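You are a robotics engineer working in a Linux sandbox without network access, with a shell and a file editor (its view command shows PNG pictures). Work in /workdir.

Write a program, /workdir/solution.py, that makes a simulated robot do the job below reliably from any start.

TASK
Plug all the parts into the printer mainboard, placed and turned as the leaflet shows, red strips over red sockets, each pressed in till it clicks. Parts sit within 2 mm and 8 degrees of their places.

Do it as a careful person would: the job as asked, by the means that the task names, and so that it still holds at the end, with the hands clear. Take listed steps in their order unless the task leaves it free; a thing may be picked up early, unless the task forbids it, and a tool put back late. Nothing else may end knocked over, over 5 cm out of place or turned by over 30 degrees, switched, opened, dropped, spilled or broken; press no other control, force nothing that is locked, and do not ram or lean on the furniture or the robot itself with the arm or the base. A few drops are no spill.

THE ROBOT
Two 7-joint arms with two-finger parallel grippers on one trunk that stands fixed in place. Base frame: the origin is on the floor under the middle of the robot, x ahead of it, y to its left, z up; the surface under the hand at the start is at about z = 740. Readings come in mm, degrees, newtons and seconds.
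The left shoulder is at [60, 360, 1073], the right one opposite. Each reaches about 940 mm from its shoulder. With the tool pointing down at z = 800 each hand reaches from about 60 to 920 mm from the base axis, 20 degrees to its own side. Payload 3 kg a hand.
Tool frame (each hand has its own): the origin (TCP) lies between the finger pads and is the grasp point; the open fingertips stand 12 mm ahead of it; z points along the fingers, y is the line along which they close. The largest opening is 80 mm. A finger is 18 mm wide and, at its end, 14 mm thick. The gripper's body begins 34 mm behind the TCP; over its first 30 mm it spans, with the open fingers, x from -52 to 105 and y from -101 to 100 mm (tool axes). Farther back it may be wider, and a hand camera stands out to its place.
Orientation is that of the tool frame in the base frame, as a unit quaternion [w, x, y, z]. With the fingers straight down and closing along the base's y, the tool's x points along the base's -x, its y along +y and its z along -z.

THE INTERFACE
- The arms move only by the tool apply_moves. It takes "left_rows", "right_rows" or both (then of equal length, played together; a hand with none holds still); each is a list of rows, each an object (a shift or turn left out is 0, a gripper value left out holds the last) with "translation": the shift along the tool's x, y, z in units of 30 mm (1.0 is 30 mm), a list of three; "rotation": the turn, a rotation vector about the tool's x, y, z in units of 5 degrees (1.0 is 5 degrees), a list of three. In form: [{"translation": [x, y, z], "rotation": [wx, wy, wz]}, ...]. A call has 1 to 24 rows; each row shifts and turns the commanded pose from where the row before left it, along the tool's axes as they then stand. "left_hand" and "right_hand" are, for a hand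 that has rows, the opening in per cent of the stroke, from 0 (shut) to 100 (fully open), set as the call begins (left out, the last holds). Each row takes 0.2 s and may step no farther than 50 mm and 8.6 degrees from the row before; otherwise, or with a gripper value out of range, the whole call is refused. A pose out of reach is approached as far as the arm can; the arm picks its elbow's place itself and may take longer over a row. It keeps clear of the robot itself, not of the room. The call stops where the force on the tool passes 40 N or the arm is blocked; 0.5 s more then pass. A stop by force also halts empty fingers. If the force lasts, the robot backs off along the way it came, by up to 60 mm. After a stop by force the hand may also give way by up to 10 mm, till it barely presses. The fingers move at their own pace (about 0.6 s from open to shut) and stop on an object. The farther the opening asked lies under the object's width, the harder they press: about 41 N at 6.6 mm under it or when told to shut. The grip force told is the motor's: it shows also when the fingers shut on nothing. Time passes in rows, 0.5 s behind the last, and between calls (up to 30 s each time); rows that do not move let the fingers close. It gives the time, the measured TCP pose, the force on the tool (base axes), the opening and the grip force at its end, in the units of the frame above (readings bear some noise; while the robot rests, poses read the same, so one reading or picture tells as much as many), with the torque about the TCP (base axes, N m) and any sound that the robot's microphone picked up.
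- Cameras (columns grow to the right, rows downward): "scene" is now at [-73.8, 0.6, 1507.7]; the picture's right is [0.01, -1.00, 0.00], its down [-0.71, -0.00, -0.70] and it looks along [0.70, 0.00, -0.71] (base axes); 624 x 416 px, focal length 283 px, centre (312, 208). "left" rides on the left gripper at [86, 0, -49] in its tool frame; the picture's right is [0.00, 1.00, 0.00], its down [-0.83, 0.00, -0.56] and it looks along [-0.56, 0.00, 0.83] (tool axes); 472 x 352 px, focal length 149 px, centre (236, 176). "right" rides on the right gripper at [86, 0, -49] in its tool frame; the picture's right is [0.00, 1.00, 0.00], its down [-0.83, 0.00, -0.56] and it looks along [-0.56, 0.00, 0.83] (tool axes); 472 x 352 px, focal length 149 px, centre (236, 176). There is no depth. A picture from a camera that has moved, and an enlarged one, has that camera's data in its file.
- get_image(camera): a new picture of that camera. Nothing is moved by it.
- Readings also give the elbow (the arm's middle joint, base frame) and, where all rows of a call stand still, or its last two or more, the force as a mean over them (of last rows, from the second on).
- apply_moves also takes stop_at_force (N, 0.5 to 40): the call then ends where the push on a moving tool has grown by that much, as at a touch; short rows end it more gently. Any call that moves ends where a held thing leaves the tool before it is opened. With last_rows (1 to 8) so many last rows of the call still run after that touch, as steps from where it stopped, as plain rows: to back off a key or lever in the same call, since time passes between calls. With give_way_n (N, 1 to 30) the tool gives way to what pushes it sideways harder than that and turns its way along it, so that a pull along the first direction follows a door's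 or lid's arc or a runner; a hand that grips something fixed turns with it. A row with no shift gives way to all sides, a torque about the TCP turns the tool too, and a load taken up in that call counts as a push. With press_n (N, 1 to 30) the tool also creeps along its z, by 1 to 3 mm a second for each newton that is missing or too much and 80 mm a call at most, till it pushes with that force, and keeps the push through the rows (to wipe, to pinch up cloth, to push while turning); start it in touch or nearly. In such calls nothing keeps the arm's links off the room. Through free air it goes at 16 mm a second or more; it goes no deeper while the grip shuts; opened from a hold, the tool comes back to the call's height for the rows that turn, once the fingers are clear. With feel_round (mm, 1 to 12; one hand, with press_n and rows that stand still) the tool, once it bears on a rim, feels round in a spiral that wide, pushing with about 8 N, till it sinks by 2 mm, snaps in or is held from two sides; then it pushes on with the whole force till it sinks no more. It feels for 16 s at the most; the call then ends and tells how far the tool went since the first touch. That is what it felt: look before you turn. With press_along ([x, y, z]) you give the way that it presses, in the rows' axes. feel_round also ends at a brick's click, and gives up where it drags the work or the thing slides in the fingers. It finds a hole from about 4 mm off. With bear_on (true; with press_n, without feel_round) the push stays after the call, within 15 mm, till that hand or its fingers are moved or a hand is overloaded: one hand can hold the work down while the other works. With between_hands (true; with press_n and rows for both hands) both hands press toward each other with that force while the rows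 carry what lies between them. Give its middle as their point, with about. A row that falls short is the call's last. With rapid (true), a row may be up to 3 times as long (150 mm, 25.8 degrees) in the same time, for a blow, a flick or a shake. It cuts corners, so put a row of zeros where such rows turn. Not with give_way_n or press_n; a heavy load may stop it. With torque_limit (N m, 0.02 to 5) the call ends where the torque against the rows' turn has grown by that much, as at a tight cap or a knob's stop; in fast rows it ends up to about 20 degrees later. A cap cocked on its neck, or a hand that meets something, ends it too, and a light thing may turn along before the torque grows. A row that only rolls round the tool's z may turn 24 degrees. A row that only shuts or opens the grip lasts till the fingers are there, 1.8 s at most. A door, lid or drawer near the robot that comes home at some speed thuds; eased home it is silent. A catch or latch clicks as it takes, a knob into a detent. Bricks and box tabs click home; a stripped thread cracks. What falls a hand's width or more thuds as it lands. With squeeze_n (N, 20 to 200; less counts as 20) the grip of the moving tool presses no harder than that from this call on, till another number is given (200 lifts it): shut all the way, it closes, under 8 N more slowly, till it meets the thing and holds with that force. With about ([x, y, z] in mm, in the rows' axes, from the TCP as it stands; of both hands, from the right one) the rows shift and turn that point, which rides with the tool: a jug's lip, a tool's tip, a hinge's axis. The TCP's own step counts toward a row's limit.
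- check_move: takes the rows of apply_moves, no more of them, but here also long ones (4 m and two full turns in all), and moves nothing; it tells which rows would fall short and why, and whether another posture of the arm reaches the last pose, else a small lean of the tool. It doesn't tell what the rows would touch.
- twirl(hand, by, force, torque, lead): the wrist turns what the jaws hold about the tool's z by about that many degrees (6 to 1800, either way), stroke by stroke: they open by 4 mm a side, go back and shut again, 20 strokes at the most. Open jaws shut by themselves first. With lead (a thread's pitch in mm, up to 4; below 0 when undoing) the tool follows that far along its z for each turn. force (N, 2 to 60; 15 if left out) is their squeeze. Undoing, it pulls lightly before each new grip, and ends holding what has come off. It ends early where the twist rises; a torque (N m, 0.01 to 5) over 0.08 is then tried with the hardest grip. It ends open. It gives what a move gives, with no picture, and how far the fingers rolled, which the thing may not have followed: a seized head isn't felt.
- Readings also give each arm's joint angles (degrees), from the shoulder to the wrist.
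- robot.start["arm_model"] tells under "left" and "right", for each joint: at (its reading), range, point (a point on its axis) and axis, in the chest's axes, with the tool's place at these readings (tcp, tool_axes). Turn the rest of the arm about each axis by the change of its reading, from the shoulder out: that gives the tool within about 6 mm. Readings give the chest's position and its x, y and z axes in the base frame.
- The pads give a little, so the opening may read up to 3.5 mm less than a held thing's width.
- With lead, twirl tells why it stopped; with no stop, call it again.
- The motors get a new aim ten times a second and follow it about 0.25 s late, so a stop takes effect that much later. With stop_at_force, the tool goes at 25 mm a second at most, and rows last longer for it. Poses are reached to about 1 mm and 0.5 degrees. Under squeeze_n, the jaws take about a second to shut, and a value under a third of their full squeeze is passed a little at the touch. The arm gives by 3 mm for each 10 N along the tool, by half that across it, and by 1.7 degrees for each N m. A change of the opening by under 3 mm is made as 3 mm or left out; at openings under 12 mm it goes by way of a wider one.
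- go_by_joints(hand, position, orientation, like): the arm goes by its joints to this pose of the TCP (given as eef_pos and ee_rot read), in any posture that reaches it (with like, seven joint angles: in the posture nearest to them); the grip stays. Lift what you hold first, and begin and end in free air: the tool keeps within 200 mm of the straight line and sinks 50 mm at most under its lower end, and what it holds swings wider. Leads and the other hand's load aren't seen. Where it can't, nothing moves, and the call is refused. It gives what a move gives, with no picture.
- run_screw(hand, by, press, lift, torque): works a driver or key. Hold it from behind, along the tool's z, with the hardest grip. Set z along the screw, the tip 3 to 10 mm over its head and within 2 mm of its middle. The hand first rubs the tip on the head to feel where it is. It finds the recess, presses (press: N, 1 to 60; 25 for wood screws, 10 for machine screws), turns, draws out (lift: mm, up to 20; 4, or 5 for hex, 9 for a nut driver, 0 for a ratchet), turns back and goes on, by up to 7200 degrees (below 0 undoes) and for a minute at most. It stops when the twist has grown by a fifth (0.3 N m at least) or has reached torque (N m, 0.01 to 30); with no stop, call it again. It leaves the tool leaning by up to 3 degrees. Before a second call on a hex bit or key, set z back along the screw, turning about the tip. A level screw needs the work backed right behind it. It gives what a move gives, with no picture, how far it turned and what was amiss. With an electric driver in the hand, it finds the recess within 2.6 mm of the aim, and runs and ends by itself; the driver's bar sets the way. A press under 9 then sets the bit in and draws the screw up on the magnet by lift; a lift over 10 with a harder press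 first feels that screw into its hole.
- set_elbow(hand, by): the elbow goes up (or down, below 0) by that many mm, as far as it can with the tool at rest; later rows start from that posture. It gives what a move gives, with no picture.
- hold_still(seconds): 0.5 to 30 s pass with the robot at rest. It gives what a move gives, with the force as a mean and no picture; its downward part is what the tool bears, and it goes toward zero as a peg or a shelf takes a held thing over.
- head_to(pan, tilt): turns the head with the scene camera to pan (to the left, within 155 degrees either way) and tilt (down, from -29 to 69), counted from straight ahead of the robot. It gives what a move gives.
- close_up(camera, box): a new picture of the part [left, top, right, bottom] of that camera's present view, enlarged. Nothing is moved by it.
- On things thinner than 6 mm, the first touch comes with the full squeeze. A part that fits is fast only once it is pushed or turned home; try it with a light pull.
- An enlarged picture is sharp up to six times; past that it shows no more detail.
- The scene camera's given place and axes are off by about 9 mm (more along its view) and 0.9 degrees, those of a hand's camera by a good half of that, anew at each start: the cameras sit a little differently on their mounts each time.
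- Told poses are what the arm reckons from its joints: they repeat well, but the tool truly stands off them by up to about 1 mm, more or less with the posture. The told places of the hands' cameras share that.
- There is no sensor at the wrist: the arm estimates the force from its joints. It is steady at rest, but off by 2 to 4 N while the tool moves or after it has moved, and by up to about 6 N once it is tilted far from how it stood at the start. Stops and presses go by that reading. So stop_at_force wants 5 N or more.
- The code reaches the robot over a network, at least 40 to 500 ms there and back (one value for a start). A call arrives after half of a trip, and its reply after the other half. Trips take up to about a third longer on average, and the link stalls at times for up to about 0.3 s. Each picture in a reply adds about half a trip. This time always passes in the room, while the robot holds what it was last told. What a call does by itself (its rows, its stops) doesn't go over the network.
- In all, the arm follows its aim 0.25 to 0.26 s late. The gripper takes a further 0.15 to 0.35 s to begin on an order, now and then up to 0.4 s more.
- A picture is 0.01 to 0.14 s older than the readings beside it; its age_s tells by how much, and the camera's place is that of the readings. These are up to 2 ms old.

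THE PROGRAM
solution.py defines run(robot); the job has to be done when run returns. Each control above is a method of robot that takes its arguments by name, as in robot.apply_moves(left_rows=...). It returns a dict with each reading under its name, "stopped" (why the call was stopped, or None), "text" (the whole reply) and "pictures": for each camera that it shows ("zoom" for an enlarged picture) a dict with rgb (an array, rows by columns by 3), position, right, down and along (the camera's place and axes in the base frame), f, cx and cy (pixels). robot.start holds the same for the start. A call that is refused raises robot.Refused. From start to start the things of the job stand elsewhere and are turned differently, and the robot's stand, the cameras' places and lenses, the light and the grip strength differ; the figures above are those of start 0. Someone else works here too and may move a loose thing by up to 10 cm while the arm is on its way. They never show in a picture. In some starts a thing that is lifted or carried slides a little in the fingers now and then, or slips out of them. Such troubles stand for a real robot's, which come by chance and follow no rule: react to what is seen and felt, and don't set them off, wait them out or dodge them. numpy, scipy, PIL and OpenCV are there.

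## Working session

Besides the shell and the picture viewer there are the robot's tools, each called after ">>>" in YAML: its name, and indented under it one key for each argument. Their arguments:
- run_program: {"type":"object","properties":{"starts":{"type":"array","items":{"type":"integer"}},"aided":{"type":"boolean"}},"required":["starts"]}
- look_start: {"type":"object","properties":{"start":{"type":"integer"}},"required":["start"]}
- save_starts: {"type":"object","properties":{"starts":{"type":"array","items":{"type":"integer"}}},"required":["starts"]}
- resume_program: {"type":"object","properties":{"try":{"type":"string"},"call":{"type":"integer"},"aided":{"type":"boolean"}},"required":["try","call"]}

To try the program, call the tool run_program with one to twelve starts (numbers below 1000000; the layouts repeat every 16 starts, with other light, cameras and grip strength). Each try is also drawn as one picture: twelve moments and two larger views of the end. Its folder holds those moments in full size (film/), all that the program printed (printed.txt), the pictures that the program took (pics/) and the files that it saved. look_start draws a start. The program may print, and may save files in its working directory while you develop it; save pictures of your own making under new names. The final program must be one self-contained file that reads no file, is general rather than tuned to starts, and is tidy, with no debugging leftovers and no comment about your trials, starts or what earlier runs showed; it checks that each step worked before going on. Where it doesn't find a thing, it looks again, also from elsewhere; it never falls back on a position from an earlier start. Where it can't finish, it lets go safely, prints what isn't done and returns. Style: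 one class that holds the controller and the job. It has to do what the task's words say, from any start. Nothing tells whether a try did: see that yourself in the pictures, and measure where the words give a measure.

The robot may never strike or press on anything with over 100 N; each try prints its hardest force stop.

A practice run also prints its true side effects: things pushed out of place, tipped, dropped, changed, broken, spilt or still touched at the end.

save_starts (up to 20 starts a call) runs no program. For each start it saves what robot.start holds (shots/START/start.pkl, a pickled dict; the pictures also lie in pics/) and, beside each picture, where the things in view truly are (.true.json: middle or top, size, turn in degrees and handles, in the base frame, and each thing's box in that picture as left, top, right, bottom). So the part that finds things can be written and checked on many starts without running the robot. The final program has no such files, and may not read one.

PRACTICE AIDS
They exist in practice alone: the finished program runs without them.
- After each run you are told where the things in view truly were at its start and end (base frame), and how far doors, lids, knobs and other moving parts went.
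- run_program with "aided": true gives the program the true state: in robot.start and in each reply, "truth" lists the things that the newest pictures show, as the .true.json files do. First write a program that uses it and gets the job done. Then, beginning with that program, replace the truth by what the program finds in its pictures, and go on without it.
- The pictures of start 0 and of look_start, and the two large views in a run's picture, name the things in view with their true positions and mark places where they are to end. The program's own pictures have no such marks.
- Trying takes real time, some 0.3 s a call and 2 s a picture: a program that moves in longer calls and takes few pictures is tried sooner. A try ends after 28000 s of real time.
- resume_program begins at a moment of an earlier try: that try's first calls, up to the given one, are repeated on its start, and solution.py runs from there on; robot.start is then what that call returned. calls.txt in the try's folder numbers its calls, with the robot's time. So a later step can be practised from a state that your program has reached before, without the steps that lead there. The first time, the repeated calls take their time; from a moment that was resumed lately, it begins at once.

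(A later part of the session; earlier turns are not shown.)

```bash
cd /workdir; sed -n 1,420p dev/f_job.py
```

```text
from e_plan import *
# ---------------------------------------------------------------- the robot and its job

AIM_OFFSETS = ((0, 0), (0, 0), (1, 0), (-1, 0), (0, 1), (0, -1))
EMPTY = 0.6  # shut fingers that read less than this hold nothing
LIGHT_PUSH, FIRM_PUSH, FULL_PUSH = 14.0, 27.0, 35.0


class Assembly:
    """Finds the board and the parts, and plugs them in with both arms.

    A step that goes wrong raises RuntimeError; the job then backs off, looks at the table anew and goes on.
    """

    def __init__(self, robot):
        self.robot = robot
        self.now = robot.start
        self.aim = {hand: self.tool(hand) for hand in HANDS}
        self.mount = {hand: MOUNT for hand in HANDS}
        self.held = {hand: None for hand in HANDS}
        self.calibrated = set()
        scene = robot.start["pictures"]["scene"]
        self.table = table_edges(make_view(scene, told_camera(scene)))
        self.fixtures, self.fixtures_known = {}, False
        self.loose, self.hints = [], []
        self.seated, self.doubted = {}, set()
        self.failed_poses, self.failed_places = [], []
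        self.presses = [0] * len(STEPS)
        self.setbacks, self.clear = 0, True
        self.clicked = False

    # ------------------------------------------------------------ what is known

    def tool(self, hand):
        w, x, y, z = self.now[f"{hand}_ee_rot"]
        return pose(self.now[f"{hand}_eef_pos"], Rotation.from_quat([x, y, z, w]).as_matrix())

    def opening(self, hand):
        return self.now[f"{hand}_grip_width"]

    def force(self, hand):
        return np.array(self.now[f"{hand}_wrist_force"])

    def load(self, hand):
        """How far something held may stand out beyond the fingertips."""
        return 20.0 if self.held[hand] else 0.0

    def seat(self, step, way=0):
        return self.fixtures[BOARD.name].pose @ shift(*STEPS[step][1]) @ turn(z=way)

    def open_steps(self, kind):
        return [step for step, (own, _) in enumerate(STEPS) if own is kind and step not in self.seated]

    def wanted(self):
        """The kinds of part of which not all are found."""
        known = self.loose + [held for held in self.held.values() if held]
        return [kind for kind in KINDS if sum(part.kind is kind for part in known) < len(self.open_steps(kind))]

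    def expect(self, kind, point):
        """Notes where to look first for a part that is out of sight."""
        self.hints += [(kind, colour, point) for colour in kind.colours[::-1]]

    def over(self, name, points, margin=0.0):
        """Whether any of the points lies over this fixture."""
        local = apply(inverse(self.fixtures[name].pose), np.atleast_2d(points))
        return bool(np.all(np.abs(local[:, :2]) < self.fixtures[name].kind.half + margin, 1).any())

    def things(self):
        plugged = [Record(kind=STEPS[step][0], pose=self.seat(step, way)) for step, way in self.seated.items()]
        return list(self.fixtures.values()) + self.loose + plugged

    def carried(self):
        return [Record(kind=held.kind, pose=self.tool(hand) @ held.pose) for hand, held in self.held.items() if held]

    def obstacles(self, near=None, but=None):
        """Points on all that stands on the table: dense ones round a place, sparse ones elsewhere."""
        points = np.vstack([NOWHERE] + [
            apply(thing.pose, thing.kind.cloud[::1 if thing.kind.name in self.fixtures else 3])
            for thing in self.things() if thing is not but])
        sparse = (np.arange(len(points)) % 23 == 0) | ((points[:, 2] > TABLE + 50) & (np.arange(len(points)) % 3 == 0))
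        if near is None:
            return points[sparse & (points[:, 2] > TABLE + 8)]
        distance = norm((points - near)[:, :2])
        return points[(points[:, 2] > TABLE + 3) & ((distance < 42) | (sparse & (distance < 220)))]

    # ------------------------------------------------------------ moving

    def play(self, paths, openings=None, **options):
        """Leads the hands through their poses, one to a row; tells whether that ran to its end."""
        count = max(map(len, paths.values()))
        for first in range(0, count, 24):
            arguments = {f"{hand}_hand": float(np.clip(width / 0.8, 0, 100)) for hand, width in (openings or {}).items()}
            for hand, path in paths.items():
                rows = arguments[f"{hand}_rows"] = []
                for k in range(first, min(first + 24, count)):
                    goal = path[min(k, len(path) - 1)]
                    step, self.aim[hand] = inverse(self.aim[hand]) @ goal, goal
                    rows.append({"translation": list(step[:3, 3] / 30), "rotation": list(rotvec(step) / 5)})
            self.now = self.robot.apply_moves(**arguments, **options)
            self.listen()
            debug_reply(self.now)
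            if self.now["stopped"]:
                self.aim.update({hand: self.tool(hand) for hand in paths})
                return False
        return True

    def listen(self):
        """Notes a part that clicks home; when one pops out, all those near a hand are in doubt."""
        heard = self.now.get("heard") or ""
        self.clicked |= "snap" in heard or "click" in heard
        if "pop" in heard:
            self.clicked = False
            self.doubted |= {step for step in self.seated for hand in HANDS
                             if norm((self.seat(step) - self.tool(hand))[:2, 3]) < 55}

    def move(self, hand, goal, step=45.0, **options):
        return self.play({hand: line(self.aim[hand], goal, step) + [goal]}, **options)

    def hone(self, hand, goal, tolerance=0.3):
        """In free air, corrects the tool's pose till it reads the goal."""
        for enough in (tolerance, tolerance, tolerance, 0.7, 1.0, 1.5, 2.0):
            self.aim[hand] = self.tool(hand)
            if close(self.tool(hand), goal, enough, 2 * enough):
                return
            self.move(hand, goal, 10.0)
        raise RuntimeError("an arm can't reach its goal")

    def grip(self, hand, width):
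        """Opens or shuts the fingers, and waits till they stand."""
        self.play({hand: [self.aim[hand]]}, {hand: width})
        for _ in range(4):
            before = self.opening(hand)
            self.play({hand: [self.aim[hand]]})
            if abs(self.opening(hand) - before) < 0.4:
                break

    def route(self, hand, goal):
        """A way to the goal over and past all things, on which the wrist turns the way that it can."""
        start, points, boxes = self.aim[hand], self.obstacles(), gripper_boxes(0, 80, self.load(hand))
        roll = posture(hand, goal)[0] - posture(hand, start)[0]
        options = []
        for height, back in ((0, 0), (90, 0), (120, 0), (120, 50), (150, 100), (200, 170)):
            up, over = (shift(x=-back, z=max(TABLE + height - T[2, 3], 0)) @ T for T in (start, goal))
            room = min(headroom(T, boxes, points, 8, CEILING - 8) for T in [up] + line(up, over, 20.0, roll))
            options.append((room, up, over))
            if room > 5:
                break
        _, up, over = max(options, key=lambda option: option[0])
        rise, sink = (line(A, B) if apart(A, B)[0] > 0.1 else [] for A, B in ((start, up), (over, goal)))
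        return rise + line(up, over, roll=roll) + sink + [goal]

    def raise_elbow(self, hand):
        """Takes an elbow that has swung to the side back up, where the arm has most room."""
        flange = apply(self.tool(hand), (0, 0, -207)) - shoulder(hand)
        outward = SIDE[hand] * unit(np.cross([0, 0, 1], flange))
        if not -60 < (self.now[f"{hand}_elbow"] - shoulder(hand)) @ outward < 110:
            self.now = self.robot.set_elbow(hand=hand, by=400)
            debug("elbow", hand, (self.now[f"{hand}_elbow"] - shoulder(hand)) @ outward, self.now["stopped"])

    def travel(self, opening=None, tolerance=4.0, **goals):
        """Takes hands through free air to their goals; empty ones take on the opening."""
        for _ in range(3):
            self.aim.update({hand: self.tool(hand) for hand in goals})
            openings = {hand: opening for hand in goals if opening and not self.held[hand]}
            if not self.play({hand: self.route(hand, goal) for hand, goal in goals.items()}, openings):
                raise RuntimeError(f"a move was stopped: {self.now['stopped']}")
            if any(apart(self.tool(hand), goal)[0] > 4 for hand, goal in goals.items()):
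                self.play({hand: [goal] * 2 for hand, goal in goals.items()})
            for hand in goals:
                self.raise_elbow(hand)
            goals = {hand: goal for hand, goal in goals.items() if not close(self.tool(hand), goal, 4, 2)}
            if not goals:
                return
            debug("short", [(hand, apart(self.tool(hand), goal), self.now[f"{hand}_joint angles"]) for hand, goal in goals.items()])
        self.aim.update({hand: self.tool(hand) for hand in goals})
        if not all(close(self.tool(hand), goal, tolerance, tolerance / 2) for hand, goal in goals.items()):
            raise RuntimeError("an arm can't reach its goal")

    def park(self, hand):
        """Takes an empty hand out to its own side."""
        parking = pose((540, 520 * SIDE[hand], TABLE + 170)) @ turn(z=30 * SIDE[hand]) @ DOWN
        if apart(self.aim[hand], parking)[0] > 20 and not self.held[hand]:
            self.travel(tolerance=80.0, **{hand: parking})

    def park_both(self):
        for hand in sorted(HANDS, key=lambda hand: -SIDE[hand] * self.tool(hand)[1, 3]):
            self.park(hand)

    def bring(self, hand, goal, opening=80.0):
        """Takes one hand to the goal, with the other one out of its way."""
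        self.park(OTHER[hand])
        self.travel(opening, **{hand: goal})

    def approach(self, hand, goal):
        """The last of the way to a goal, slowly and by feel; gives how far short of it the hand ends."""
        before, last = goal @ shift(z=-20), goal @ shift(z=-4)
        if self.move(hand, before, 5.0, stop_at_force=8):
            self.hone(hand, before)
            self.play({hand: line(self.aim[hand], last, 4.0) + line(last, goal, 1.3) + [goal]}, stop_at_force=7)
        debug("approached", (inverse(goal) @ self.tool(hand))[:3, 3])
        return apart(self.tool(hand), goal)[0]

    def withdraw(self, hand):
        """Draws a hand back along its fingers till it is above all things."""
        clear = self.aim[hand] @ shift(z=-12)
        goal = hovering(self.aim[hand], self.load(hand))
        if not self.play({hand: line(self.aim[hand], clear, 6.0) + line(clear, goal, 20.0) + [goal]}):
            raise RuntimeError(f"a move was stopped: {self.now['stopped']}")

    # ------------------------------------------------------------ looking

    def look(self, hand, point=None, size=60.0):
        """A picture of a hand's camera, enlarged to show that many mm round the point."""
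        left, top, right, bottom = 0, 0, 472, 352
        if point is not None:
            x, y, depth = apply(inverse(self.tool(hand) @ self.mount[hand]), point)
            focal = self.robot.start["pictures"][hand]["f"]
            half = np.array([236, 176]) * np.clip(focal * size / max(depth, 1) / 352, 1 / 6, 1)
            middle = np.clip(np.array([236, 176]) + focal * np.array([x, y]) / max(depth, 1), half, [472, 352] - half)
            (left, top), (right, bottom) = middle - half, middle + half
        picture = self.robot.close_up(camera=hand, box=[float(v) for v in (left, top, right, bottom)])["pictures"]["zoom"]
        tool = pose(self.tool(hand)[:3, 3], (told_camera(picture) @ inverse(MOUNT))[:3, :3])
        view = make_view(picture, tool @ self.mount[hand], self.fixtures[BOARD.name].pose if self.fixtures_known else None)
        view.tool, view.fingers = tool, (make_shape(finger_solids(self.opening(hand))), tool)
        return view

    def covers(self, views, near, but=None):
        """The shapes that may hide something near a point in these views."""
        reach = {thing.kind.name: 170 for thing in self.fixtures.values()}
        return [(thing.kind.shape, thing.pose) for thing in self.things() if thing is not but
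                and norm(thing.pose[:3, 3] - near) < reach.get(thing.kind.name, 50)] + [views[-1].fingers]

    def viewpoint(self, hand, point, distance, slant, yaw):
        """A free pose, as near as may be to the one asked, from which the camera looks at the point."""
        points, boxes, options = self.obstacles(), gripper_boxes(0, 80, self.load(hand)), []
        azimuth = heading(point - shoulder(hand))
        for farther, flatter, turned in itertools.product((1, 1.2, 1.45, 1.8), (0, 12, 24, 36), (0, -20, 20, -40, 40)):
            T = turn(z=azimuth + yaw + turned) @ turn(y=34 - slant - flatter) @ DOWN
            camera = T @ self.mount[hand]
            T[:3, 3] = point - distance * farther * camera[:3, 2] - camera[:3, 3]
            options.append((60 * (farther - 1) + flatter + 0.4 * abs(turned), T))
        for _, T in sorted(options, key=lambda option: option[0]):
            if slack(hand, T) > 3 and headroom(T, boxes, points, 12, CEILING - 10) > 10:
                return T
        return pose((*(shoulder(hand) + 480 * unit((point - shoulder(hand)) * [1, 1, 0]))[:2], TABLE + 300)) @ turn(z=azimuth) @ DOWN

    def look_from(self, hand, point, distance, slant, yaw, size):
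        self.bring(hand, self.viewpoint(hand, point, distance, slant, yaw))
        return self.look(hand, point, size)

    def variation(self):
        """A number from -1 to 1 that changes with each setback, so that a second look is from elsewhere."""
        return np.sin(2.2 * self.setbacks)

    def calibrate_on_fingers(self, hand):
        """Finds where the camera sits on the hand, from the picture of the hand's own fingers."""
        view = self.look(hand, self.tool(hand)[:3, 3], 125.0)
        shape, tool = view.fingers
        steps = np.arange(-18, 19, 3.0)
        poses = np.array([tool @ shift(*step) for step in itertools.product(steps, steps, steps)])
        scores = colour_scores(shape, poses, [view], 1.0)
        fits = []
        while len(fits) < (6 if any(found.share > 0.44 for found in fits) else 24):
            T = poses[np.argmax(scores)]
            scores[norm(poses[:, :3, 3] - T[:3, 3]) < 5] = -np.inf
            fits.append(fit(shape, T, [view], (5, 5, 3, 3, 2, 2, 1, 1), prior=(T, [30, 30, 30, 0.3, 0.1, 0.3])))
        found = max(fits, key=lambda found: found.share)
        debug("fingers", hand, found.share, (inverse(tool) @ found.pose)[:3, 3], rotvec(inverse(tool) @ found.pose))
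        if found.share < 0.35:
            raise RuntimeError(f"the {hand} camera doesn't make out its fingers")
        self.mount[hand] = inverse(found.pose) @ view.camera

    def calibrate_on_board(self, hand):
        """Turns the camera's mount about the fingers till the board is seen level."""
        board = self.fixtures[BOARD.name]
        tool = self.locate(board, hand, play=5.0).tool
        level = turn(*tool[:3, :3].T @ np.degrees(np.cross(board.pose[:3, 2], [0, 0, 1])))
        self.mount[hand] = level @ self.mount[hand]
        board.pose = tool @ level @ inverse(tool) @ board.pose
        self.calibrated.add(hand)
        debug("levelled", hand, board.pose[:3, 3], rotvec(board.pose), rotvec(level))

    def refit(self, thing, views, reach=0, play=0.7):
        """Fits a fixture anew, looking for it within the reach; tells which share of its edges is found."""
        def best_fit(starts):
            fits = []
            for thing.pose in starts:
                others = [(other.kind.shape, other.pose) for other in self.things() + self.carried()
                          if other.kind.name not in self.fixtures and norm((other.pose - thing.pose)[:2, 3]) < 120]
                scales = (4, 4, 3, 2, 2, 1, 1) if reach else (3, 2, 2, 1, 1)
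                fits.append(fit_standing(thing.kind, thing.pose, views, scales, others + [views[-1].fingers], play))
            debug("refit", thing.kind.name, max(f.share for f in fits), [round(f.share, 2) for f in fits])
            return max(fits, key=lambda found: found.share)

        before, starts = thing.pose, [thing.pose]
        if reach:
            yaws = heading(before[:, 0]) + np.arange(-20, 21, 10)
            T, *more = search_standing(thing.kind, views[-1:], before[:3, 3], reach, yaws)
            starts += more + [T @ shift(x, y) for x, y in ((0, 0), (4, 0), (-4, 0), (0, 4), (0, -4))]
        found = best_fit(starts)
        if reach and thing.kind is BOARD:
            found = best_fit([found.pose @ shift(x=DRIVER_PITCH * k) for k in range(-2, 3)])
        thing.pose = found.pose if found.share > 0.3 else before
        debug("moved", thing.kind.name, (inverse(before) @ found.pose)[:3, 3], rotvec(inverse(before) @ found.pose))
        return found.share

    def locate(self, thing, hand, play=0.7):
        """Fits a fixture in a picture of its own, from another side if need be; gives that picture."""
        middle, distance, slant = ((0, 60, 100), 340, 42) if thing.kind is LEAFLET else ((0, 0, 0), 200, 24)
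        for flatter, yaw, enough in ((0, 0, 0.45), (-14, 35, 0.4), (12, -35, 0.35)):
            point = apply(thing.pose, middle)
            view = self.look_from(hand, point, distance, slant + flatter, yaw + 20 * self.variation(), 1.25 * distance)
            share = self.refit(thing, [view], 120, play)
            shot(thing.kind.name, thing.kind.shape, thing.pose, [view], [view.fingers])
            if share > enough and norm(apply(thing.pose, middle) - point) < 35:
                return view
        raise RuntimeError(f"the {thing.kind.name} isn't found")

    def find_fixtures(self):
        """Finds the board, the leaflet and the trays: roughly from high up, then each from near by."""
        sideways = 30 + 60 * self.variation()
        if len(self.calibrated) < len(HANDS):
            self.travel(50.0, **{hand: pose((480, 150 * SIDE[hand] + sideways, TABLE + 290)) @ DOWN for hand in HANDS})
            for hand in set(HANDS) - self.calibrated:
                self.calibrate_on_fingers(hand)
        self.travel(80.0, **{hand: pose((540, 150 * SIDE[hand] + sideways, TABLE + 330)) @ turn(y=-12) @ DOWN
                             for hand in HANDS})
        views = [self.look(hand, (680, 30 + 100 * SIDE[hand], TABLE), 640.0) for hand in HANDS]
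        yaws = np.arange(-130, -49, 10)
        board = search_standing(BOARD, views, (650, 30), 400, yaws)[0]
        before, self.fixtures = self.fixtures, {BOARD.name: Record(kind=BOARD, pose=board)}
        for kind, offset in ((LEAFLET, (0, 190)), (FUSE_TRAY, (-240, 0)), (DRIVER_TRAY, (240, 0))):
            T = search_standing(kind, views, apply(board, (*offset, 0)), 180, yaws)[0]
            self.fixtures[kind.name] = Record(kind=kind, pose=T)
        debug("rough", [(t.pose[:2, 3].round(), round(heading(t.pose[:, 0]))) for t in self.fixtures.values()])
        for hand in HANDS[::-1]:
            if hand not in self.calibrated:
                self.calibrate_on_board(hand)
        for thing in self.fixtures.values():
            if thing.kind is not BOARD or before:
                self.locate(thing, "right" if thing.kind is DRIVER_TRAY else "left")
            old = before.get(thing.kind.name, thing)
            if not close(old.pose, thing.pose, 6, 3):
                self.loose = [part for part in self.loose if norm((part.pose - old.pose)[:2, 3]) > 130]
        debug("fixtures", [(t.pose[:3, 3].round(1), round(heading(t.pose[:, 0]), 1)) for t in self.fixtures.values()])
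        self.fixtures_known = True

    def scan(self):
        """Looks at the table from above, piece by piece; gives the patches of colour that may be missing parts."""
        table, spots = self.table, []
        colours = {colour for kind in self.wanted() for colour in kind.colours}
        rows = [table.near + 150, table.near + 380, min(table.near + 590, 880)]
        for y, xs in ((-410, rows), (-140, rows[::-1]), (140, rows), (410, rows[::-1])):
            hand = "left" if y > 0 else "right"
            for x in xs:
                point = np.array([x, y + (table.left + table.right) / 2, TABLE]) + np.array([40, 60, 0]) * self.variation()
                yaw = 40 * self.variation() - heading(point - shoulder(hand))
                view = self.look_from(hand, point, 300, 16, yaw, 340.0)
                spots += [spot for colour in colours for spot in colour_spots(view, colour, self.things())]
        return [spot for spot in spots
                if spot.point[0] > table.near - 20 and table.right - 20 < spot.point[1] < table.left + 20
                and shoulder_distance(spot.point) < 960]

    def identify(self, colour, point, views):
        """The best fit, round the point, of each missing kind of part that has this colour."""
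        others, found = self.covers(views, point), []
        for kind in self.wanted():
            if colour in kind.colours:
                guesses = search(kind, colour, point, views, 8)
                guesses += [thing.pose @ shift(*at) @ turn(z=yaw) for thing in self.fixtures.values() for yaw in (0, 180)
                            for own, at in thing.kind.holders if own is kind and norm(apply(thing.pose, at) - point) < 22]
                found.append(recognise(kind, guesses, views, others))
        return found

    def inspect(self, colour, point):
        """Looks closely at a patch of colour from two sides, and notes which part lies there and how."""
        hand, spots, views = nearer_hand(point), [], []
        for yaw in (-35, 35) if posture(hand, self.aim[hand])[0] + 45 * SIDE[hand] > 0 else (35, -35):
            views.append(self.look_from(hand, point, 135, 34, yaw + 30 * self.variation(), 66.0))
            seen = colour_spots(views[-1], colour, self.things())
            if seen:
                spots.append(max(seen, key=lambda spot: spot.area / (1 + (norm(spot.point - point) / 12) ** 2)))
                point = crossing(spots)
        found = self.identify(colour, point, views) if spots else []
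        debug("inspect", colour, point, [(f.kind.name, round(f.share, 2), round(f.merit)) for f in found])
        part = max(found, key=lambda part: part.merit, default=None)
        if part and part.share > 0.42 and part.merit > 55:
            shot("inspect", part.kind.shape, part.pose, views, self.covers(views, point))
            part.pose = settled(part, self.fixtures.values())
            self.loose = [other for other in self.loose if norm(middle_of(other) - middle_of(part)) > 8] + [part]
            debug("  ->", part.kind.name, middle_of(part), np.degrees(np.arccos(part.pose[2, 2].clip(-1, 1))))

    def find_parts(self):
        """Looks for the missing parts: first where they were last, then all over the table."""
        if self.seated:
            self.locate(self.fixtures[BOARD.name], "left")
        while self.hints:
            kind, colour, point = self.hints.pop()
            if any(kind is missing for missing in self.wanted()):
                self.inspect(colour, point)
        known, spots = list(self.loose), self.scan() if self.wanted() else []

        def explained(spot):
            return any(norm(np.cross(middle_of(part) - spot.eye, spot.ray)) < 15
                       and (spot.colour in part.kind.colours + ["gold", "black"] or spot.area < 70)
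                       for part in self.loose if not any(part is other for other in known))

        def effort(spot):
            hand = nearer_hand(spot.point)
            doubtful = (spot.area < 70) + {
                "gold": 1.5, "green": self.over(BOARD.name, spot.point),
                "black": 1 + any(self.over(name, spot.point, 20) for name in self.fixtures)}.get(spot.colour, 0)
            return (norm(spot.point - self.aim[hand][:3, 3]) + 3000 * doubtful
                    + 600 * (spot.colour == "red") + 1500 * (hand == "right"))

        while True:
            spots = [spot for spot in spots
                     if any(spot.colour in kind.colours for kind in self.wanted()) and not explained(spot)]
            if not spots:
                return
```

```bash
cd /workdir; sed -n 420,928p dev/f_job.py | cut -c1-170 | head -260
```

```text
                return
            spot = min(spots, key=effort)
            spots = [other for other in spots if other.colour != spot.colour or norm(other.point - spot.point) > 12]
            self.inspect(spot.colour, spot.point)

    def look_again(self, hand, part, earlier=()):
        """Fits a part anew from where the hand stands, and gives the picture; it has to be about where it was."""
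        middle = middle_of(part)
        views = [*earlier, self.look(hand, middle, 50.0)]
        others = self.covers(views, middle, part) + [
            (make_shape(finger_solids(self.opening(giver))), part.pose @ inverse(held.pose))
            for giver, held in self.held.items() if held]
        guesses = [part.pose]
        if not earlier:
            guesses.append(climb(part.kind.shape, part.pose, views, [2, 2, 0.5, 0, 0, 2], 0.4)[0])
            guesses += [shift(x, y) @ part.pose for x, y in ((2, 0), (-2, 0), (0, 2), (0, -2))]
        prior = (part.pose, [2, 2, 2, 1, 1, 1] if self.carried() else [3, 3, 0.3, 0.5, 0.5, 2])
        found = best_of(rate(part.kind, T, views, (3, 2, 2, 1, 1), others, prior) for T in guesses)
        debug("again", part.kind.name, found.share, found.colours, (found.pose - part.pose)[:3, 3], rotvec(found.pose @ inverse(part.pose)))
        shot("again", part.kind.shape, found.pose, views[-1:], others)
        if found.share < (0.24 if earlier else 0.34) or not close(found.pose, part.pose, 7, 12):
            raise RuntimeError(f"the {part.kind.name} isn't where it was")
        part.pose = found.pose if found.share > 0.34 else part.pose
        return views[-1]

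    def look_at_held(self, hand):
        held = self.held[hand]
        if self.opening(hand) < EMPTY:
            raise RuntimeError(f"the {held.kind.name} has left the {hand} hand")
        return self.look(hand, apply(self.tool(hand) @ held.pose, held.kind.middle), 50.0)

    def fit_in_hand(self, hand, views, guesses=None):
        """Fits the held part anew in its own hand's picture, and maybe in one from the side.

        A single picture tells little along its line of sight, so that is left alone unless the part has slid.
        A thin part shows its own hand no more than an edge.
        """
        if len(views) == 1 and self.opening(hand) < 6:
            return
        held, inward = self.held[hand], inverse(views[0].tool)
        others = self.covers(views[:1], views[0].tool[:3, 3])
        found = fit_held(held.kind, guesses or [held.pose],
                         [Record(**{**vars(view), "camera": inward @ view.camera}) for view in views],
                         [(shape, inward @ T) for shape, T in others])
        sight_line = unit(middle_of(held) - self.mount[hand][:3, 3])
        moved = middle_of(found) - middle_of(held)
        debug("in hand", len(views), held.kind.name, found.share, self.opening(hand), moved, rotvec(found.pose @ inverse(held.pose)), "along", moved @ sight_line)
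        shot("in hand", held.kind.shape, views[0].tool @ found.pose, views, others)
        held.sure = found.share > 0.36
        if held.sure:
            slid = norm(np.cross(moved, sight_line)) > 1.3 or apart(found.pose, held.pose)[1] > 5
            held.pose = found.pose if slid or views[1:] else shift(*-(moved @ sight_line) * sight_line) @ found.pose

    def look_in_hand(self, hand, guesses=None):
        self.fit_in_hand(hand, [self.look_at_held(hand)], guesses)

    # ------------------------------------------------------------ planning

    def best_seat(self, hand, kind, grip):
        """Which open step a hand with this grip does best, which way round, and with how much slack."""
        spare, step, way = max((min(reach(hand, self.seat(step, way) @ grip), 20), -step, way)
                               for step in self.open_steps(kind) for way in kind.ways)
        return Record(spare=spare, step=-step, way=way)

    def can_plug(self, hand, seat):
        """Whether the part sits so in the hand that the hand has room to put it well into its socket."""
        held = self.held[hand]
        T = self.seat(seat.step, seat.way) @ shift(z=0.45 * held.kind.pins) @ inverse(held.pose)
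        boxes = gripper_boxes(self.opening(hand) + 1, self.opening(hand) + 5)
        return seat.spare > 0 and T[2, 2] < -0.85 and headroom(T, boxes, self.obstacles(T[:3, 3]), 0.3) > 0.3

    def grasps(self, part, grips, points, give=0.9):
        """The grasps, each with its hand, that the arms reach and the surroundings allow; the best first."""
        found = []
        for grip in grips:
            T = part.pose @ grip
            hands = [hand for hand in HANDS if T[2, 2] < -0.6 and reach(hand, T) > -10]
            grasp = make_grasp(part, grip, points, give) if hands else None
            for hand in hands if grasp else ():
                T = part.pose @ grasp.tool
                spare = reach(hand, T)
                failures = sum(close(T, U, 10, 20) for U in self.failed_poses)
                merit = (grasp.merit + min(spare, 15) / 10 + 8 * (-T[2, 2] - 1) + min(SIDE[hand] * T[1, 3], 0) / 150
                         - 3 * failures)
                if spare > 0:
                    found.append(Record(**{**vars(grasp), "hand": hand, "part": part, "merit": merit, "interim": False}))
        return sorted(found, key=lambda grasp: -grasp.merit)

    def best_taking(self, giver, kind, held, width):
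        """The best top grip for the other hand to take a part that is held so, and to plug it in; if any."""
        options, point = [], np.array([max(self.table.near + 230, 470), 0, TABLE + 105])
        for top in top_grips(kind):
            spare = self.best_seat(OTHER[giver], kind, top).spare
            grasp = taking_grasp(kind, held, width, top) if spare > 0 else None
            if grasp and grasp.merit > 6:
                place, room = handover_pose(giver, held, top, point, self.failed_poses)
                if room > 0:
                    options.append(Record(top=top, place=place, merit=grasp.merit - 11.5 + min(spare, room, 15) / 10))
        return max(options, key=lambda option: option.merit, default=None)

    def way_to_plug(self, part, points):
        """The best grasp from which a part gets into the board, with that hand or passed to the other; if any."""
        kind, best = part.kind, None
        for grasp in self.grasps(part, top_grips(kind), points):
            spare = self.best_seat(grasp.hand, kind, grasp.tool).spare
            grasp.merit += 3 + min(spare, 15) / 10
            if spare > 0 and (best is None or grasp.merit > best.merit):
                best = grasp
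        for grasp in self.grasps(part, side_grips(kind), points):
            if best and grasp.merit <= best.merit:
                break
            taking = self.best_taking(grasp.hand, kind, inverse(grasp.tool), grasp.width)
            if taking and (best is None or grasp.merit + taking.merit > best.merit):
                best, grasp.merit = grasp, grasp.merit + taking.merit
        return best

    def best_grasp(self, part):
        """The grasp that gets a part into the board, or else one that gets it to a better place; if any."""
        points = self.obstacles(middle_of(part), part)
        direct = self.way_to_plug(part, points)
        if direct and direct.merit > 5:
            return direct
        moving = self.grasps(part, square_grips(part), points)[:1]
        if not moving or moving[0].merit < 6:
            moving += self.grasps(part, skew_grips(part), points, 3.0)[:1]
        for grasp in moving:
            grasp.merit, grasp.interim = min(grasp.merit, 9) - 5, True
        return max(moving + [direct] * bool(direct), key=lambda grasp: grasp.merit, default=None)

    def best_sweep(self, part):
        """The best push that gets a part out of a tight spot, if any."""
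        options = [Record(**vars(push), hand=hand, part=part)
                   for push in sweeps(part, self.obstacles(middle_of(part), part)) for hand in HANDS
                   if min(reach(hand, push.start), reach(hand, push.end)) > 3 and push.end[0, 3] > self.table.near + 60
                   and not any(close(push.start, T, 10, 40) for T in self.failed_poses)]
        return max(options, key=lambda push: push.merit, default=None)

    def places(self, hand, lying):
        """Free spots, the best first, each with the ways in which the hand can set its part down there, lying so."""
        held, points = self.held[hand], self.obstacles()
        boxes = gripper_boxes(self.opening(hand), self.opening(hand) + 8)
        spots = [np.array([max(self.table.near + 150, 400) + x, y, TABLE]) for x in (0, 40, 80) for y in range(-300, 301, 50)]
        spots.sort(key=lambda spot: 0.1 * abs(spot[1] - 60 * SIDE[hand]) - min(norm((points - spot)[:, :2]).min(), 100))
        for spot in spots:
            near = self.obstacles(spot)
            for yaw in range(0, 360, 30):
                part = Record(kind=held.kind, pose=shift(*spot) @ turn(z=yaw) @ lying)
                T = part.pose @ inverse(held.pose)
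                raised = shift(z=max(0.5 - headroom(T, boxes, NOWHERE, 0), 0) * -T[2, 2])
                if (raised[2, 3] < 8 and reach(hand, T) > 5 and headroom(raised @ T, boxes, near, 8) > 0
                        and not any(close(T, U, 120, 25) for U in self.failed_places)):
                    yield Record(tool=raised @ T, part=part, near=near)

    def best_place(self, hand):
        """The tool's pose that sets the held part down on a free spot, turned so that it is easy to go on from there.

        A part that can't be laid on one of its faces is stood on the table as it hangs.
        """
        held, options = self.held[hand], []
        downness = [-(rest @ inverse(held.pose))[2, 2] for rest in held.kind.rests]
        for k in np.argsort(downness)[::-1]:
            if downness[k] < 0.55 or any(merit > 6 for merit, _ in options):
                break
            for count, place in enumerate(itertools.islice(self.places(hand, held.kind.rests[k]), 36)):
                if count % 12 == 0 and any(merit > 6 for merit, _ in options):
                    break
                onward = self.way_to_plug(place.part, place.near)
                options.append(((onward.merit if onward else -5) + downness[k] - 1, place.tool))
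        hanging = shift(z=-apply(DOWN @ held.pose, held.kind.cloud)[:, 2].min()) @ DOWN @ held.pose
        options = options or [(0, place.tool) for place in itertools.islice(self.places(hand, hanging), 1)]
        debug("place", [round(m, 1) for m, _ in options])
        if not options:
            raise RuntimeError(f"there is no place to set the {held.kind.name} down")
        return max(options, key=lambda option: option[0])[1]

    def standing_in(self, part):
        """The open step in whose socket a loose part stands the right way round, unless pressing hasn't helped."""
        for step, way in itertools.product(self.open_steps(part.kind), part.kind.ways):
            T = inverse(self.seat(step, way)) @ part.pose
            if (norm(T[:2, 3]) < 2.5 and -2.5 < T[2, 3] < part.kind.pins - 0.7 and norm(rotvec(T)) < 10
                    and self.presses[step] < 3):
                return Record(step=step, way=way)
        return None

    # ------------------------------------------------------------ handling

    def take(self, hand, part, grasp):
        """Goes in from the hand's place over a part and shuts the fingers on it; gives it as it is then held."""
        view = self.look_again(hand, part)
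        if self.approach(hand, part.pose @ grasp.tool @ shift(z=1.2 * grasp.thin)) > 3:
            raise RuntimeError(f"the fingers didn't get down to the {part.kind.name}")
        self.look_again(hand, part, [view])
        self.grip(hand, 0)
        debug("gripped", self.opening(hand), grasp.width, self.now[f"{hand}_grasp_force"], self.force(hand))
        if not EMPTY < self.opening(hand) < grasp.width + 2:
            self.grip(hand, grasp.opening)
            raise RuntimeError(f"the fingers missed the {part.kind.name}")
        guesses = gripped(part.kind, inverse(self.tool(hand)) @ part.pose)
        return Record(kind=part.kind, pose=guesses[0], guesses=guesses, tries=0, sure=True)

    def pick(self, grasp):
        hand, part = grasp.hand, grasp.part
        debug("PICK", part.kind.name, middle_of(part), hand, grasp.merit, grasp.opening, grasp.tool[:3, 3], grasp.tool[:3, 2], (part.pose @ grasp.tool)[:3, 2])
        self.failed_poses.append(part.pose @ grasp.tool)
        self.bring(hand, hovering(part.pose @ grasp.tool), grasp.opening)
        self.loose = [other for other in self.loose if other is not part]
        self.expect(part.kind, middle_of(part))
        held = self.held[hand] = self.take(hand, part, grasp)
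        self.move(hand, shift(z=6) @ self.aim[hand], 3.0)
        self.withdraw(hand)
        self.look_in_hand(hand, held.guesses)
        self.hints = []
        if not grasp.interim:
            self.failed_poses.pop()

    def sweep(self, push):
        """Pushes a part along what it lies on."""
        hand, part = push.hand, push.part
        debug("SWEEP", part.kind.name, middle_of(part), hand, push.merit, push.opening, (push.end - push.start)[:3, 3], push.start[:3, 2])
        self.failed_poses.append(push.start)
        self.bring(hand, hovering(push.start), push.opening)
        self.loose = [other for other in self.loose if other is not part]
        self.expect(part.kind, middle_of(part))
        before = middle_of(part)
        self.look_again(hand, part)
        start, end = (shift(*middle_of(part) - before) @ T for T in (push.start, push.end))
        if self.approach(hand, start) < 2:
            self.move(hand, end, 4.0, stop_at_force=9)
            self.expect(part.kind, middle_of(part) + (self.tool(hand) - start)[:3, 3])
            self.move(hand, shift(*3 * unit((start - end)[:3, 3])) @ self.aim[hand], 3.0)
        self.withdraw(hand)

    def put_down(self, hand):
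        held, place = self.held[hand], self.best_place(hand)
        debug("PUT DOWN", held.kind.name, place[:3, 3], place[:3, 2])
        self.failed_places.append(place)
        self.bring(hand, hovering(place, self.load(hand)))
        if self.approach(hand, place) > 12:
            raise RuntimeError(f"something is in the way of setting the {held.kind.name} down")
        self.expect(held.kind, apply(self.tool(hand) @ held.pose, held.kind.middle))
        self.held[hand], self.failed_places = None, []
        self.grip(hand, max(self.opening(hand) + 8, 12))
        self.withdraw(hand)

    def pass_on(self, giver, taking):
        """The other hand takes the part by its top."""
        taker, held = OTHER[giver], self.held[giver]
        debug("PASS", held.kind.name, giver, taking.merit, taking.place[:3, 2])
        self.failed_poses.append(taking.place)
        self.bring(giver, taking.place)
        self.look_in_hand(giver)
        grasp = taking_grasp(held.kind, held.pose, self.opening(giver) + 1, taking.top)
        part = Record(kind=held.kind, pose=self.tool(giver) @ held.pose)
        if not held.sure or not grasp or grasp.merit < 5.8 or slack(taker, part.pose @ grasp.tool) < 0:
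            return
        self.travel(grasp.opening, **{taker: part.pose @ grasp.tool @ shift(z=-40)})
        try:
            self.held = {giver: None, taker: self.take(taker, part, grasp)}
            self.grip(giver, max(self.opening(giver) + 8, 12))
        finally:
```

```bash
cd /workdir; sed -n 680,928p dev/f_job.py
```

```text
            self.play({hand: line(self.aim[hand], self.aim[hand] @ shift(z=-40), 15.0) for hand in HANDS})
        self.failed_poses.pop()
        self.park(giver)
        self.look_in_hand(taker, self.held[taker].guesses)

    def sight_board(self, hand, step, views=()):
        """Fits the board anew as this hand sees it round a socket; gives how far that socket was off."""
        board, before = self.fixtures[BOARD.name], self.seat(step)
        views = [*views, self.look(hand, before[:3, 3], 130.0)]
        if self.refit(board, views) < 0.5 and self.refit(board, views + [self.look(hand)], 120) < 0.4:
            raise RuntimeError("the mainboard isn't where it was")
        return apart(before, self.seat(step))[0]

    def sight_pins(self, hand, seat):
        """Fits the board, and the part over its socket, as its own hand and the other one see them.

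        Gives the part's place relative to its seat.
        """
        own, board = self.look_at_held(hand), self.fixtures[BOARD.name]
        self.sight_board(hand, seat.step, [own])
        side = self.look(OTHER[hand], self.seat(seat.step)[:3, 3])
        others = self.covers([own], board.pose[:3, 3], board) + [(part.kind.shape, part.pose) for part in self.carried()]
        seen = fit(BOARD.shape, board.pose, [side], (4, 3, 2, 2, 1, 1), others, (board.pose, [3, 3, 3, 0.3, 0.3, 0.3]))
        debug("side", seen.share, (seen.pose - board.pose)[:3, 3], rotvec(seen.pose @ inverse(board.pose)))
        side.camera = board.pose @ inverse(seen.pose) @ side.camera
        self.fit_in_hand(hand, [own, side] if seen.share > 0.3 else [own])
        return (inverse(self.seat(seat.step)) @ self.tool(hand) @ self.held[hand].pose)[:3, 3]

    def push(self, hand, home, limit, mouth=np.inf):
        """Pushes straight down till the part clicks or the force passes the limit, then eases off.

        home is the tool's level with the part seated; higher than mouth over that, the push stays light.
        """
        rest, self.clicked = self.force(hand), False
        while not self.clicked:
            force, height = self.force(hand) - rest, self.tool(hand)[2, 3] - home
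            debug("  push", height, force)
            if force[2] > (LIGHT_PUSH if height > mouth else limit) or height < -4 or self.aim[hand][2, 3] < home - 30:
                break
            sideways = 0.1 * (force[:2] - np.clip(force[:2], -1, 1))
            if not self.play({hand: [shift(*sideways, -1.5) @ self.aim[hand]]}):
                break
        debug("pushed", self.clicked, self.tool(hand)[2, 3] - home, self.force(hand) - rest)
        self.move(hand, self.tool(hand))

    def plug(self, hand, seat):
        """Sets the held part into its socket and presses it in, while the other hand watches from the side."""
        held, watcher = self.held[hand], OTHER[hand]
        kind = held.kind
        debug("PLUG", kind.name, hand, seat.step, seat.way, seat.spare)

        def target(height, x=0.0, y=0.0):
            return self.seat(seat.step) @ shift(x, y, height) @ turn(z=seat.way) @ inverse(held.pose)

        if not self.fixtures_known:
            self.locate(self.fixtures[BOARD.name], hand)
        for _ in range(3):
            self.bring(hand, target(CEILING - self.seat(seat.step)[2, 3] + kind.pins))
            if self.sight_board(hand, seat.step, [self.look_at_held(hand)]) < 8:
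                break
        socket = self.seat(seat.step)
        yaw = heading(socket[:, 1]) - 45 * SIDE[watcher] - heading(socket[:3, 3] - shoulder(watcher))
        self.travel(80.0, 120.0, **{watcher: self.viewpoint(watcher, socket[:3, 3], 290, 55, yaw)})
        self.sight_pins(hand, seat)
        for x, y in AIM_OFFSETS:
            if not self.move(hand, target(kind.pins + 7), 5.0, stop_at_force=8):
                raise RuntimeError(f"the {kind.name} met something over its socket")
            self.sight_pins(hand, seat)
            if not held.sure or not self.can_plug(hand, seat):
                return self.withdraw(hand)
            self.move(hand, target(kind.pins + 3, x, y), 5.0)
            self.hone(hand, target(kind.pins + 3, x, y), 0.2)
            self.push(hand, target(0)[2, 3], FIRM_PUSH, np.inf if kind.tight else 0.55 * kind.pins)
            debug("ERROR", kind.name, (inverse(self.seat(seat.step)) @ self.tool(hand) @ held.pose)[:3, 3], (x, y))
            if self.clicked:
                break
            offset = self.sight_pins(hand, seat)
            debug("OFFSET", offset)
            if held.sure and offset[2] < kind.pins - 1.5 and norm(offset[:2]) < 2:
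                self.push(hand, target(0)[2, 3], FULL_PUSH)
                break
            self.move(hand, shift(z=5) @ self.aim[hand], 2.0)
        else:
            held.sure = False
            return self.withdraw(hand)
        self.held[hand], self.presses[seat.step] = None, 0
        self.grip(hand, max(self.opening(hand) + 6, 12))
        self.withdraw(hand)
        self.check_seated(hand, seat, self.clicked)

    def press_home(self, part, seat):
        """Presses with shut fingers on the top of a part that stands in its socket."""
        kind = part.kind
        grips = [shift(z=kind.top + TIP) @ turn(z=yaw) @ DOWN for yaw in (0, 180)]
        hand, grip = max(itertools.product(HANDS, grips), key=lambda way: reach(way[0], self.seat(seat.step) @ way[1]))
        debug("PRESS", kind.name, hand, seat.step)
        self.presses[seat.step] += 1
        self.loose = [other for other in self.loose if other is not part]
        self.bring(hand, hovering(self.seat(seat.step) @ grip), 12.0)
        self.sight_board(hand, seat.step)
        self.grip(hand, 0)
        self.move(hand, shift(z=kind.pins + 3) @ self.seat(seat.step) @ grip, 5.0, stop_at_force=8)
        self.push(hand, (self.seat(seat.step) @ grip)[2, 3], FULL_PUSH)
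        self.withdraw(hand)
        self.grip(hand, 40)
        self.check_seated(hand, seat, True)

    def sits(self, hand, step):
        """Whether a step's part is seen in its place, from where the hand stands or else from one of two sides."""
        kind, way = STEPS[step][0], self.seated[step]
        for yaw in (None, -40, 40):
            if yaw:
                self.bring(hand, self.viewpoint(hand, self.seat(step)[:3, 3], 135, 34, yaw))
            self.sight_board(hand, step)
            seat = self.seat(step, way)
            views = [self.look(hand, apply(seat, kind.middle), 50.0)]
            others = [(shape, T) for shape, T in self.covers(views, seat[:3, 3]) if not close(T, seat, 1, 1)]
            found = rate(kind, seat, views, (3, 2, 2, 1, 1), others, (seat, [1, 1, 1, 1, 1, 2]))
            debug("SITS", kind.name, yaw, found.share, found.length, found.colours, found.merit, (inverse(seat) @ found.pose)[:3, 3], rotvec(inverse(seat) @ found.pose))
            shot("sits", kind.shape, found.pose, views, others)
            if found.share > 0.4 and found.colours > 15 and found.merit > 45 and close(found.pose, seat, 1.5, 6):
                return True
        return False

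    def check_seated(self, hand, seat, pressed):
        """Counts a step as done if its part was pressed home and is seen to sit in its place."""
        self.seated[seat.step] = seat.way
        self.doubted.add(seat.step)
        if pressed and self.sits(hand, seat.step):
            debug("SEATED", STEPS[seat.step][0].name, "[]")
            self.doubted.remove(seat.step)

    def check_all(self):
        """Looks once more at each part in the board."""
        if not self.fixtures_known:
            self.find_fixtures()
        board = self.fixtures[BOARD.name]
        self.locate(board, "left")
        for step in sorted(self.seated, key=lambda step: STEPS[step][1][0]):
            hand = "left" if STEPS[step][1][0] < 10 else "right"
            point = apply(board.pose, (-45 * SIDE[hand], 0, 20))
            if norm(self.aim[hand][:3, 3] - point) > 100:
                self.bring(hand, self.viewpoint(hand, point, 150, 30, 0))
            if not self.sits(hand, step):
                debug("DOUBT", STEPS[step][0].name, step)
                self.doubted.add(step)

    # ------------------------------------------------------------ the job

    def go_on_with(self, hand, kind):
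        """Plugs in the part that a hand holds, passes it on, or sets it down to take it anew."""
        held = self.held[hand]
        held.tries += 1
        if held.kind is kind and held.sure and held.tries <= 3:
            seat = self.best_seat(hand, kind, inverse(held.pose))
            if self.can_plug(hand, seat):
                return self.plug(hand, seat)
            taking = self.best_taking(hand, kind, held.pose, self.opening(hand) + 1)
            if taking:
                return self.pass_on(hand, taking)
        return self.put_down(hand)

    def advance(self, kind):
        """Does the next thing that brings a part of this kind nearer to its socket.

        What has fallen onto the board is taken off first, since it is in the way of the other parts.
        """
        for hand in HANDS:
            if self.held[hand]:
                return self.go_on_with(hand, kind)
        if not self.fixtures_known:
            self.find_fixtures()
        if any(kind is missing for missing in self.wanted()):
            self.find_parts()
        own = [part for part in self.loose if part.kind is kind]
        for part in own:
            if self.standing_in(part):
                return self.press_home(part, self.standing_in(part))
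        fallen = [part for part in self.loose if not self.standing_in(part)
                  and self.over(BOARD.name, apply(part.pose, part.kind.shape.corners))]
        for parts in (fallen, own):
            grasp = max(filter(None, map(self.best_grasp, parts)), key=lambda grasp: grasp.merit, default=None)
            push = next(filter(None, map(self.best_sweep, parts)), None) if not grasp or grasp.merit < 0.5 else None
            if push or grasp:
                return self.sweep(push) if push else self.pick(grasp)
        self.loose = [part for part in self.loose if part.kind is not kind]
        raise RuntimeError(f"no {kind.name} is found that can be taken")

    def back_off(self):
        """After a setback: notes what has left the hands, and takes them clear of the table."""
        self.fixtures_known = False
        for hand in HANDS:
            self.aim[hand] = self.aim[hand] if close(self.aim[hand], self.tool(hand), 15, 5) else self.tool(hand)
            held = self.held[hand]
            if held:
                self.grip(hand, 0)
            if held and self.opening(hand) < EMPTY:
                self.expect(held.kind, np.array([*(self.tool(hand) @ held.pose)[:2, 3], TABLE + 10]))
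                self.held[hand] = None
            if self.tool(hand)[2, 3] < CEILING + TIP:
                self.withdraw(hand)
        self.park_both()

    def attempt(self, action, *arguments):
        """Runs an action, after backing off if the one before went wrong; tells whether it ran to its end."""
        try:
            if not self.clear:
                self.back_off()
            action(*arguments)
            self.clear = True
        except (RuntimeError, ValueError, self.robot.Refused) as setback:
            debug("SETBACK", action.__name__, type(setback).__name__[:3], setback)
            self.setbacks, self.clear = self.setbacks + 1, False
        return self.clear

    def work(self):
        """Does the open steps in the leaflet's order; a kind of part that goes wrong too often is left for later."""
        patience = {kind.name: 30 + 10 * sum(own is kind for own, _ in STEPS) for kind in KINDS}
        while True:
            while self.doubted and not any(self.held.values()):
                step = self.doubted.pop()
                self.expect(STEPS[step][0], apply(self.seat(step), STEPS[step][0].middle))
                del self.seated[step]
            kind = next((kind for kind in KINDS if self.open_steps(kind) and patience[kind.name] > 0), None)
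            if not kind:
                return
            patience[kind.name] -= 1 if self.attempt(self.advance, kind) else 4

    def let_go(self):
        """Sets down what the hands still hold, and takes them clear."""
        for hand in HANDS:
            if self.held[hand]:
                self.put_down(hand)
        self.park_both()

    def run(self):
        for _ in range(3):
            self.work()
            checked = self.attempt(self.let_go) and self.attempt(self.check_all)
            missing = [kind.name for step, (kind, _) in enumerate(STEPS) if step not in self.seated or step in self.doubted]
            if checked and not missing:
                break
        if not any(self.attempt(self.let_go) for _ in range(3)):
            print("The hands aren't clear.")
        print(f"Not plugged in: {', '.join(missing)}." if missing else "All parts are plugged in.")


def run(robot):
    Assembly(robot).run()
```

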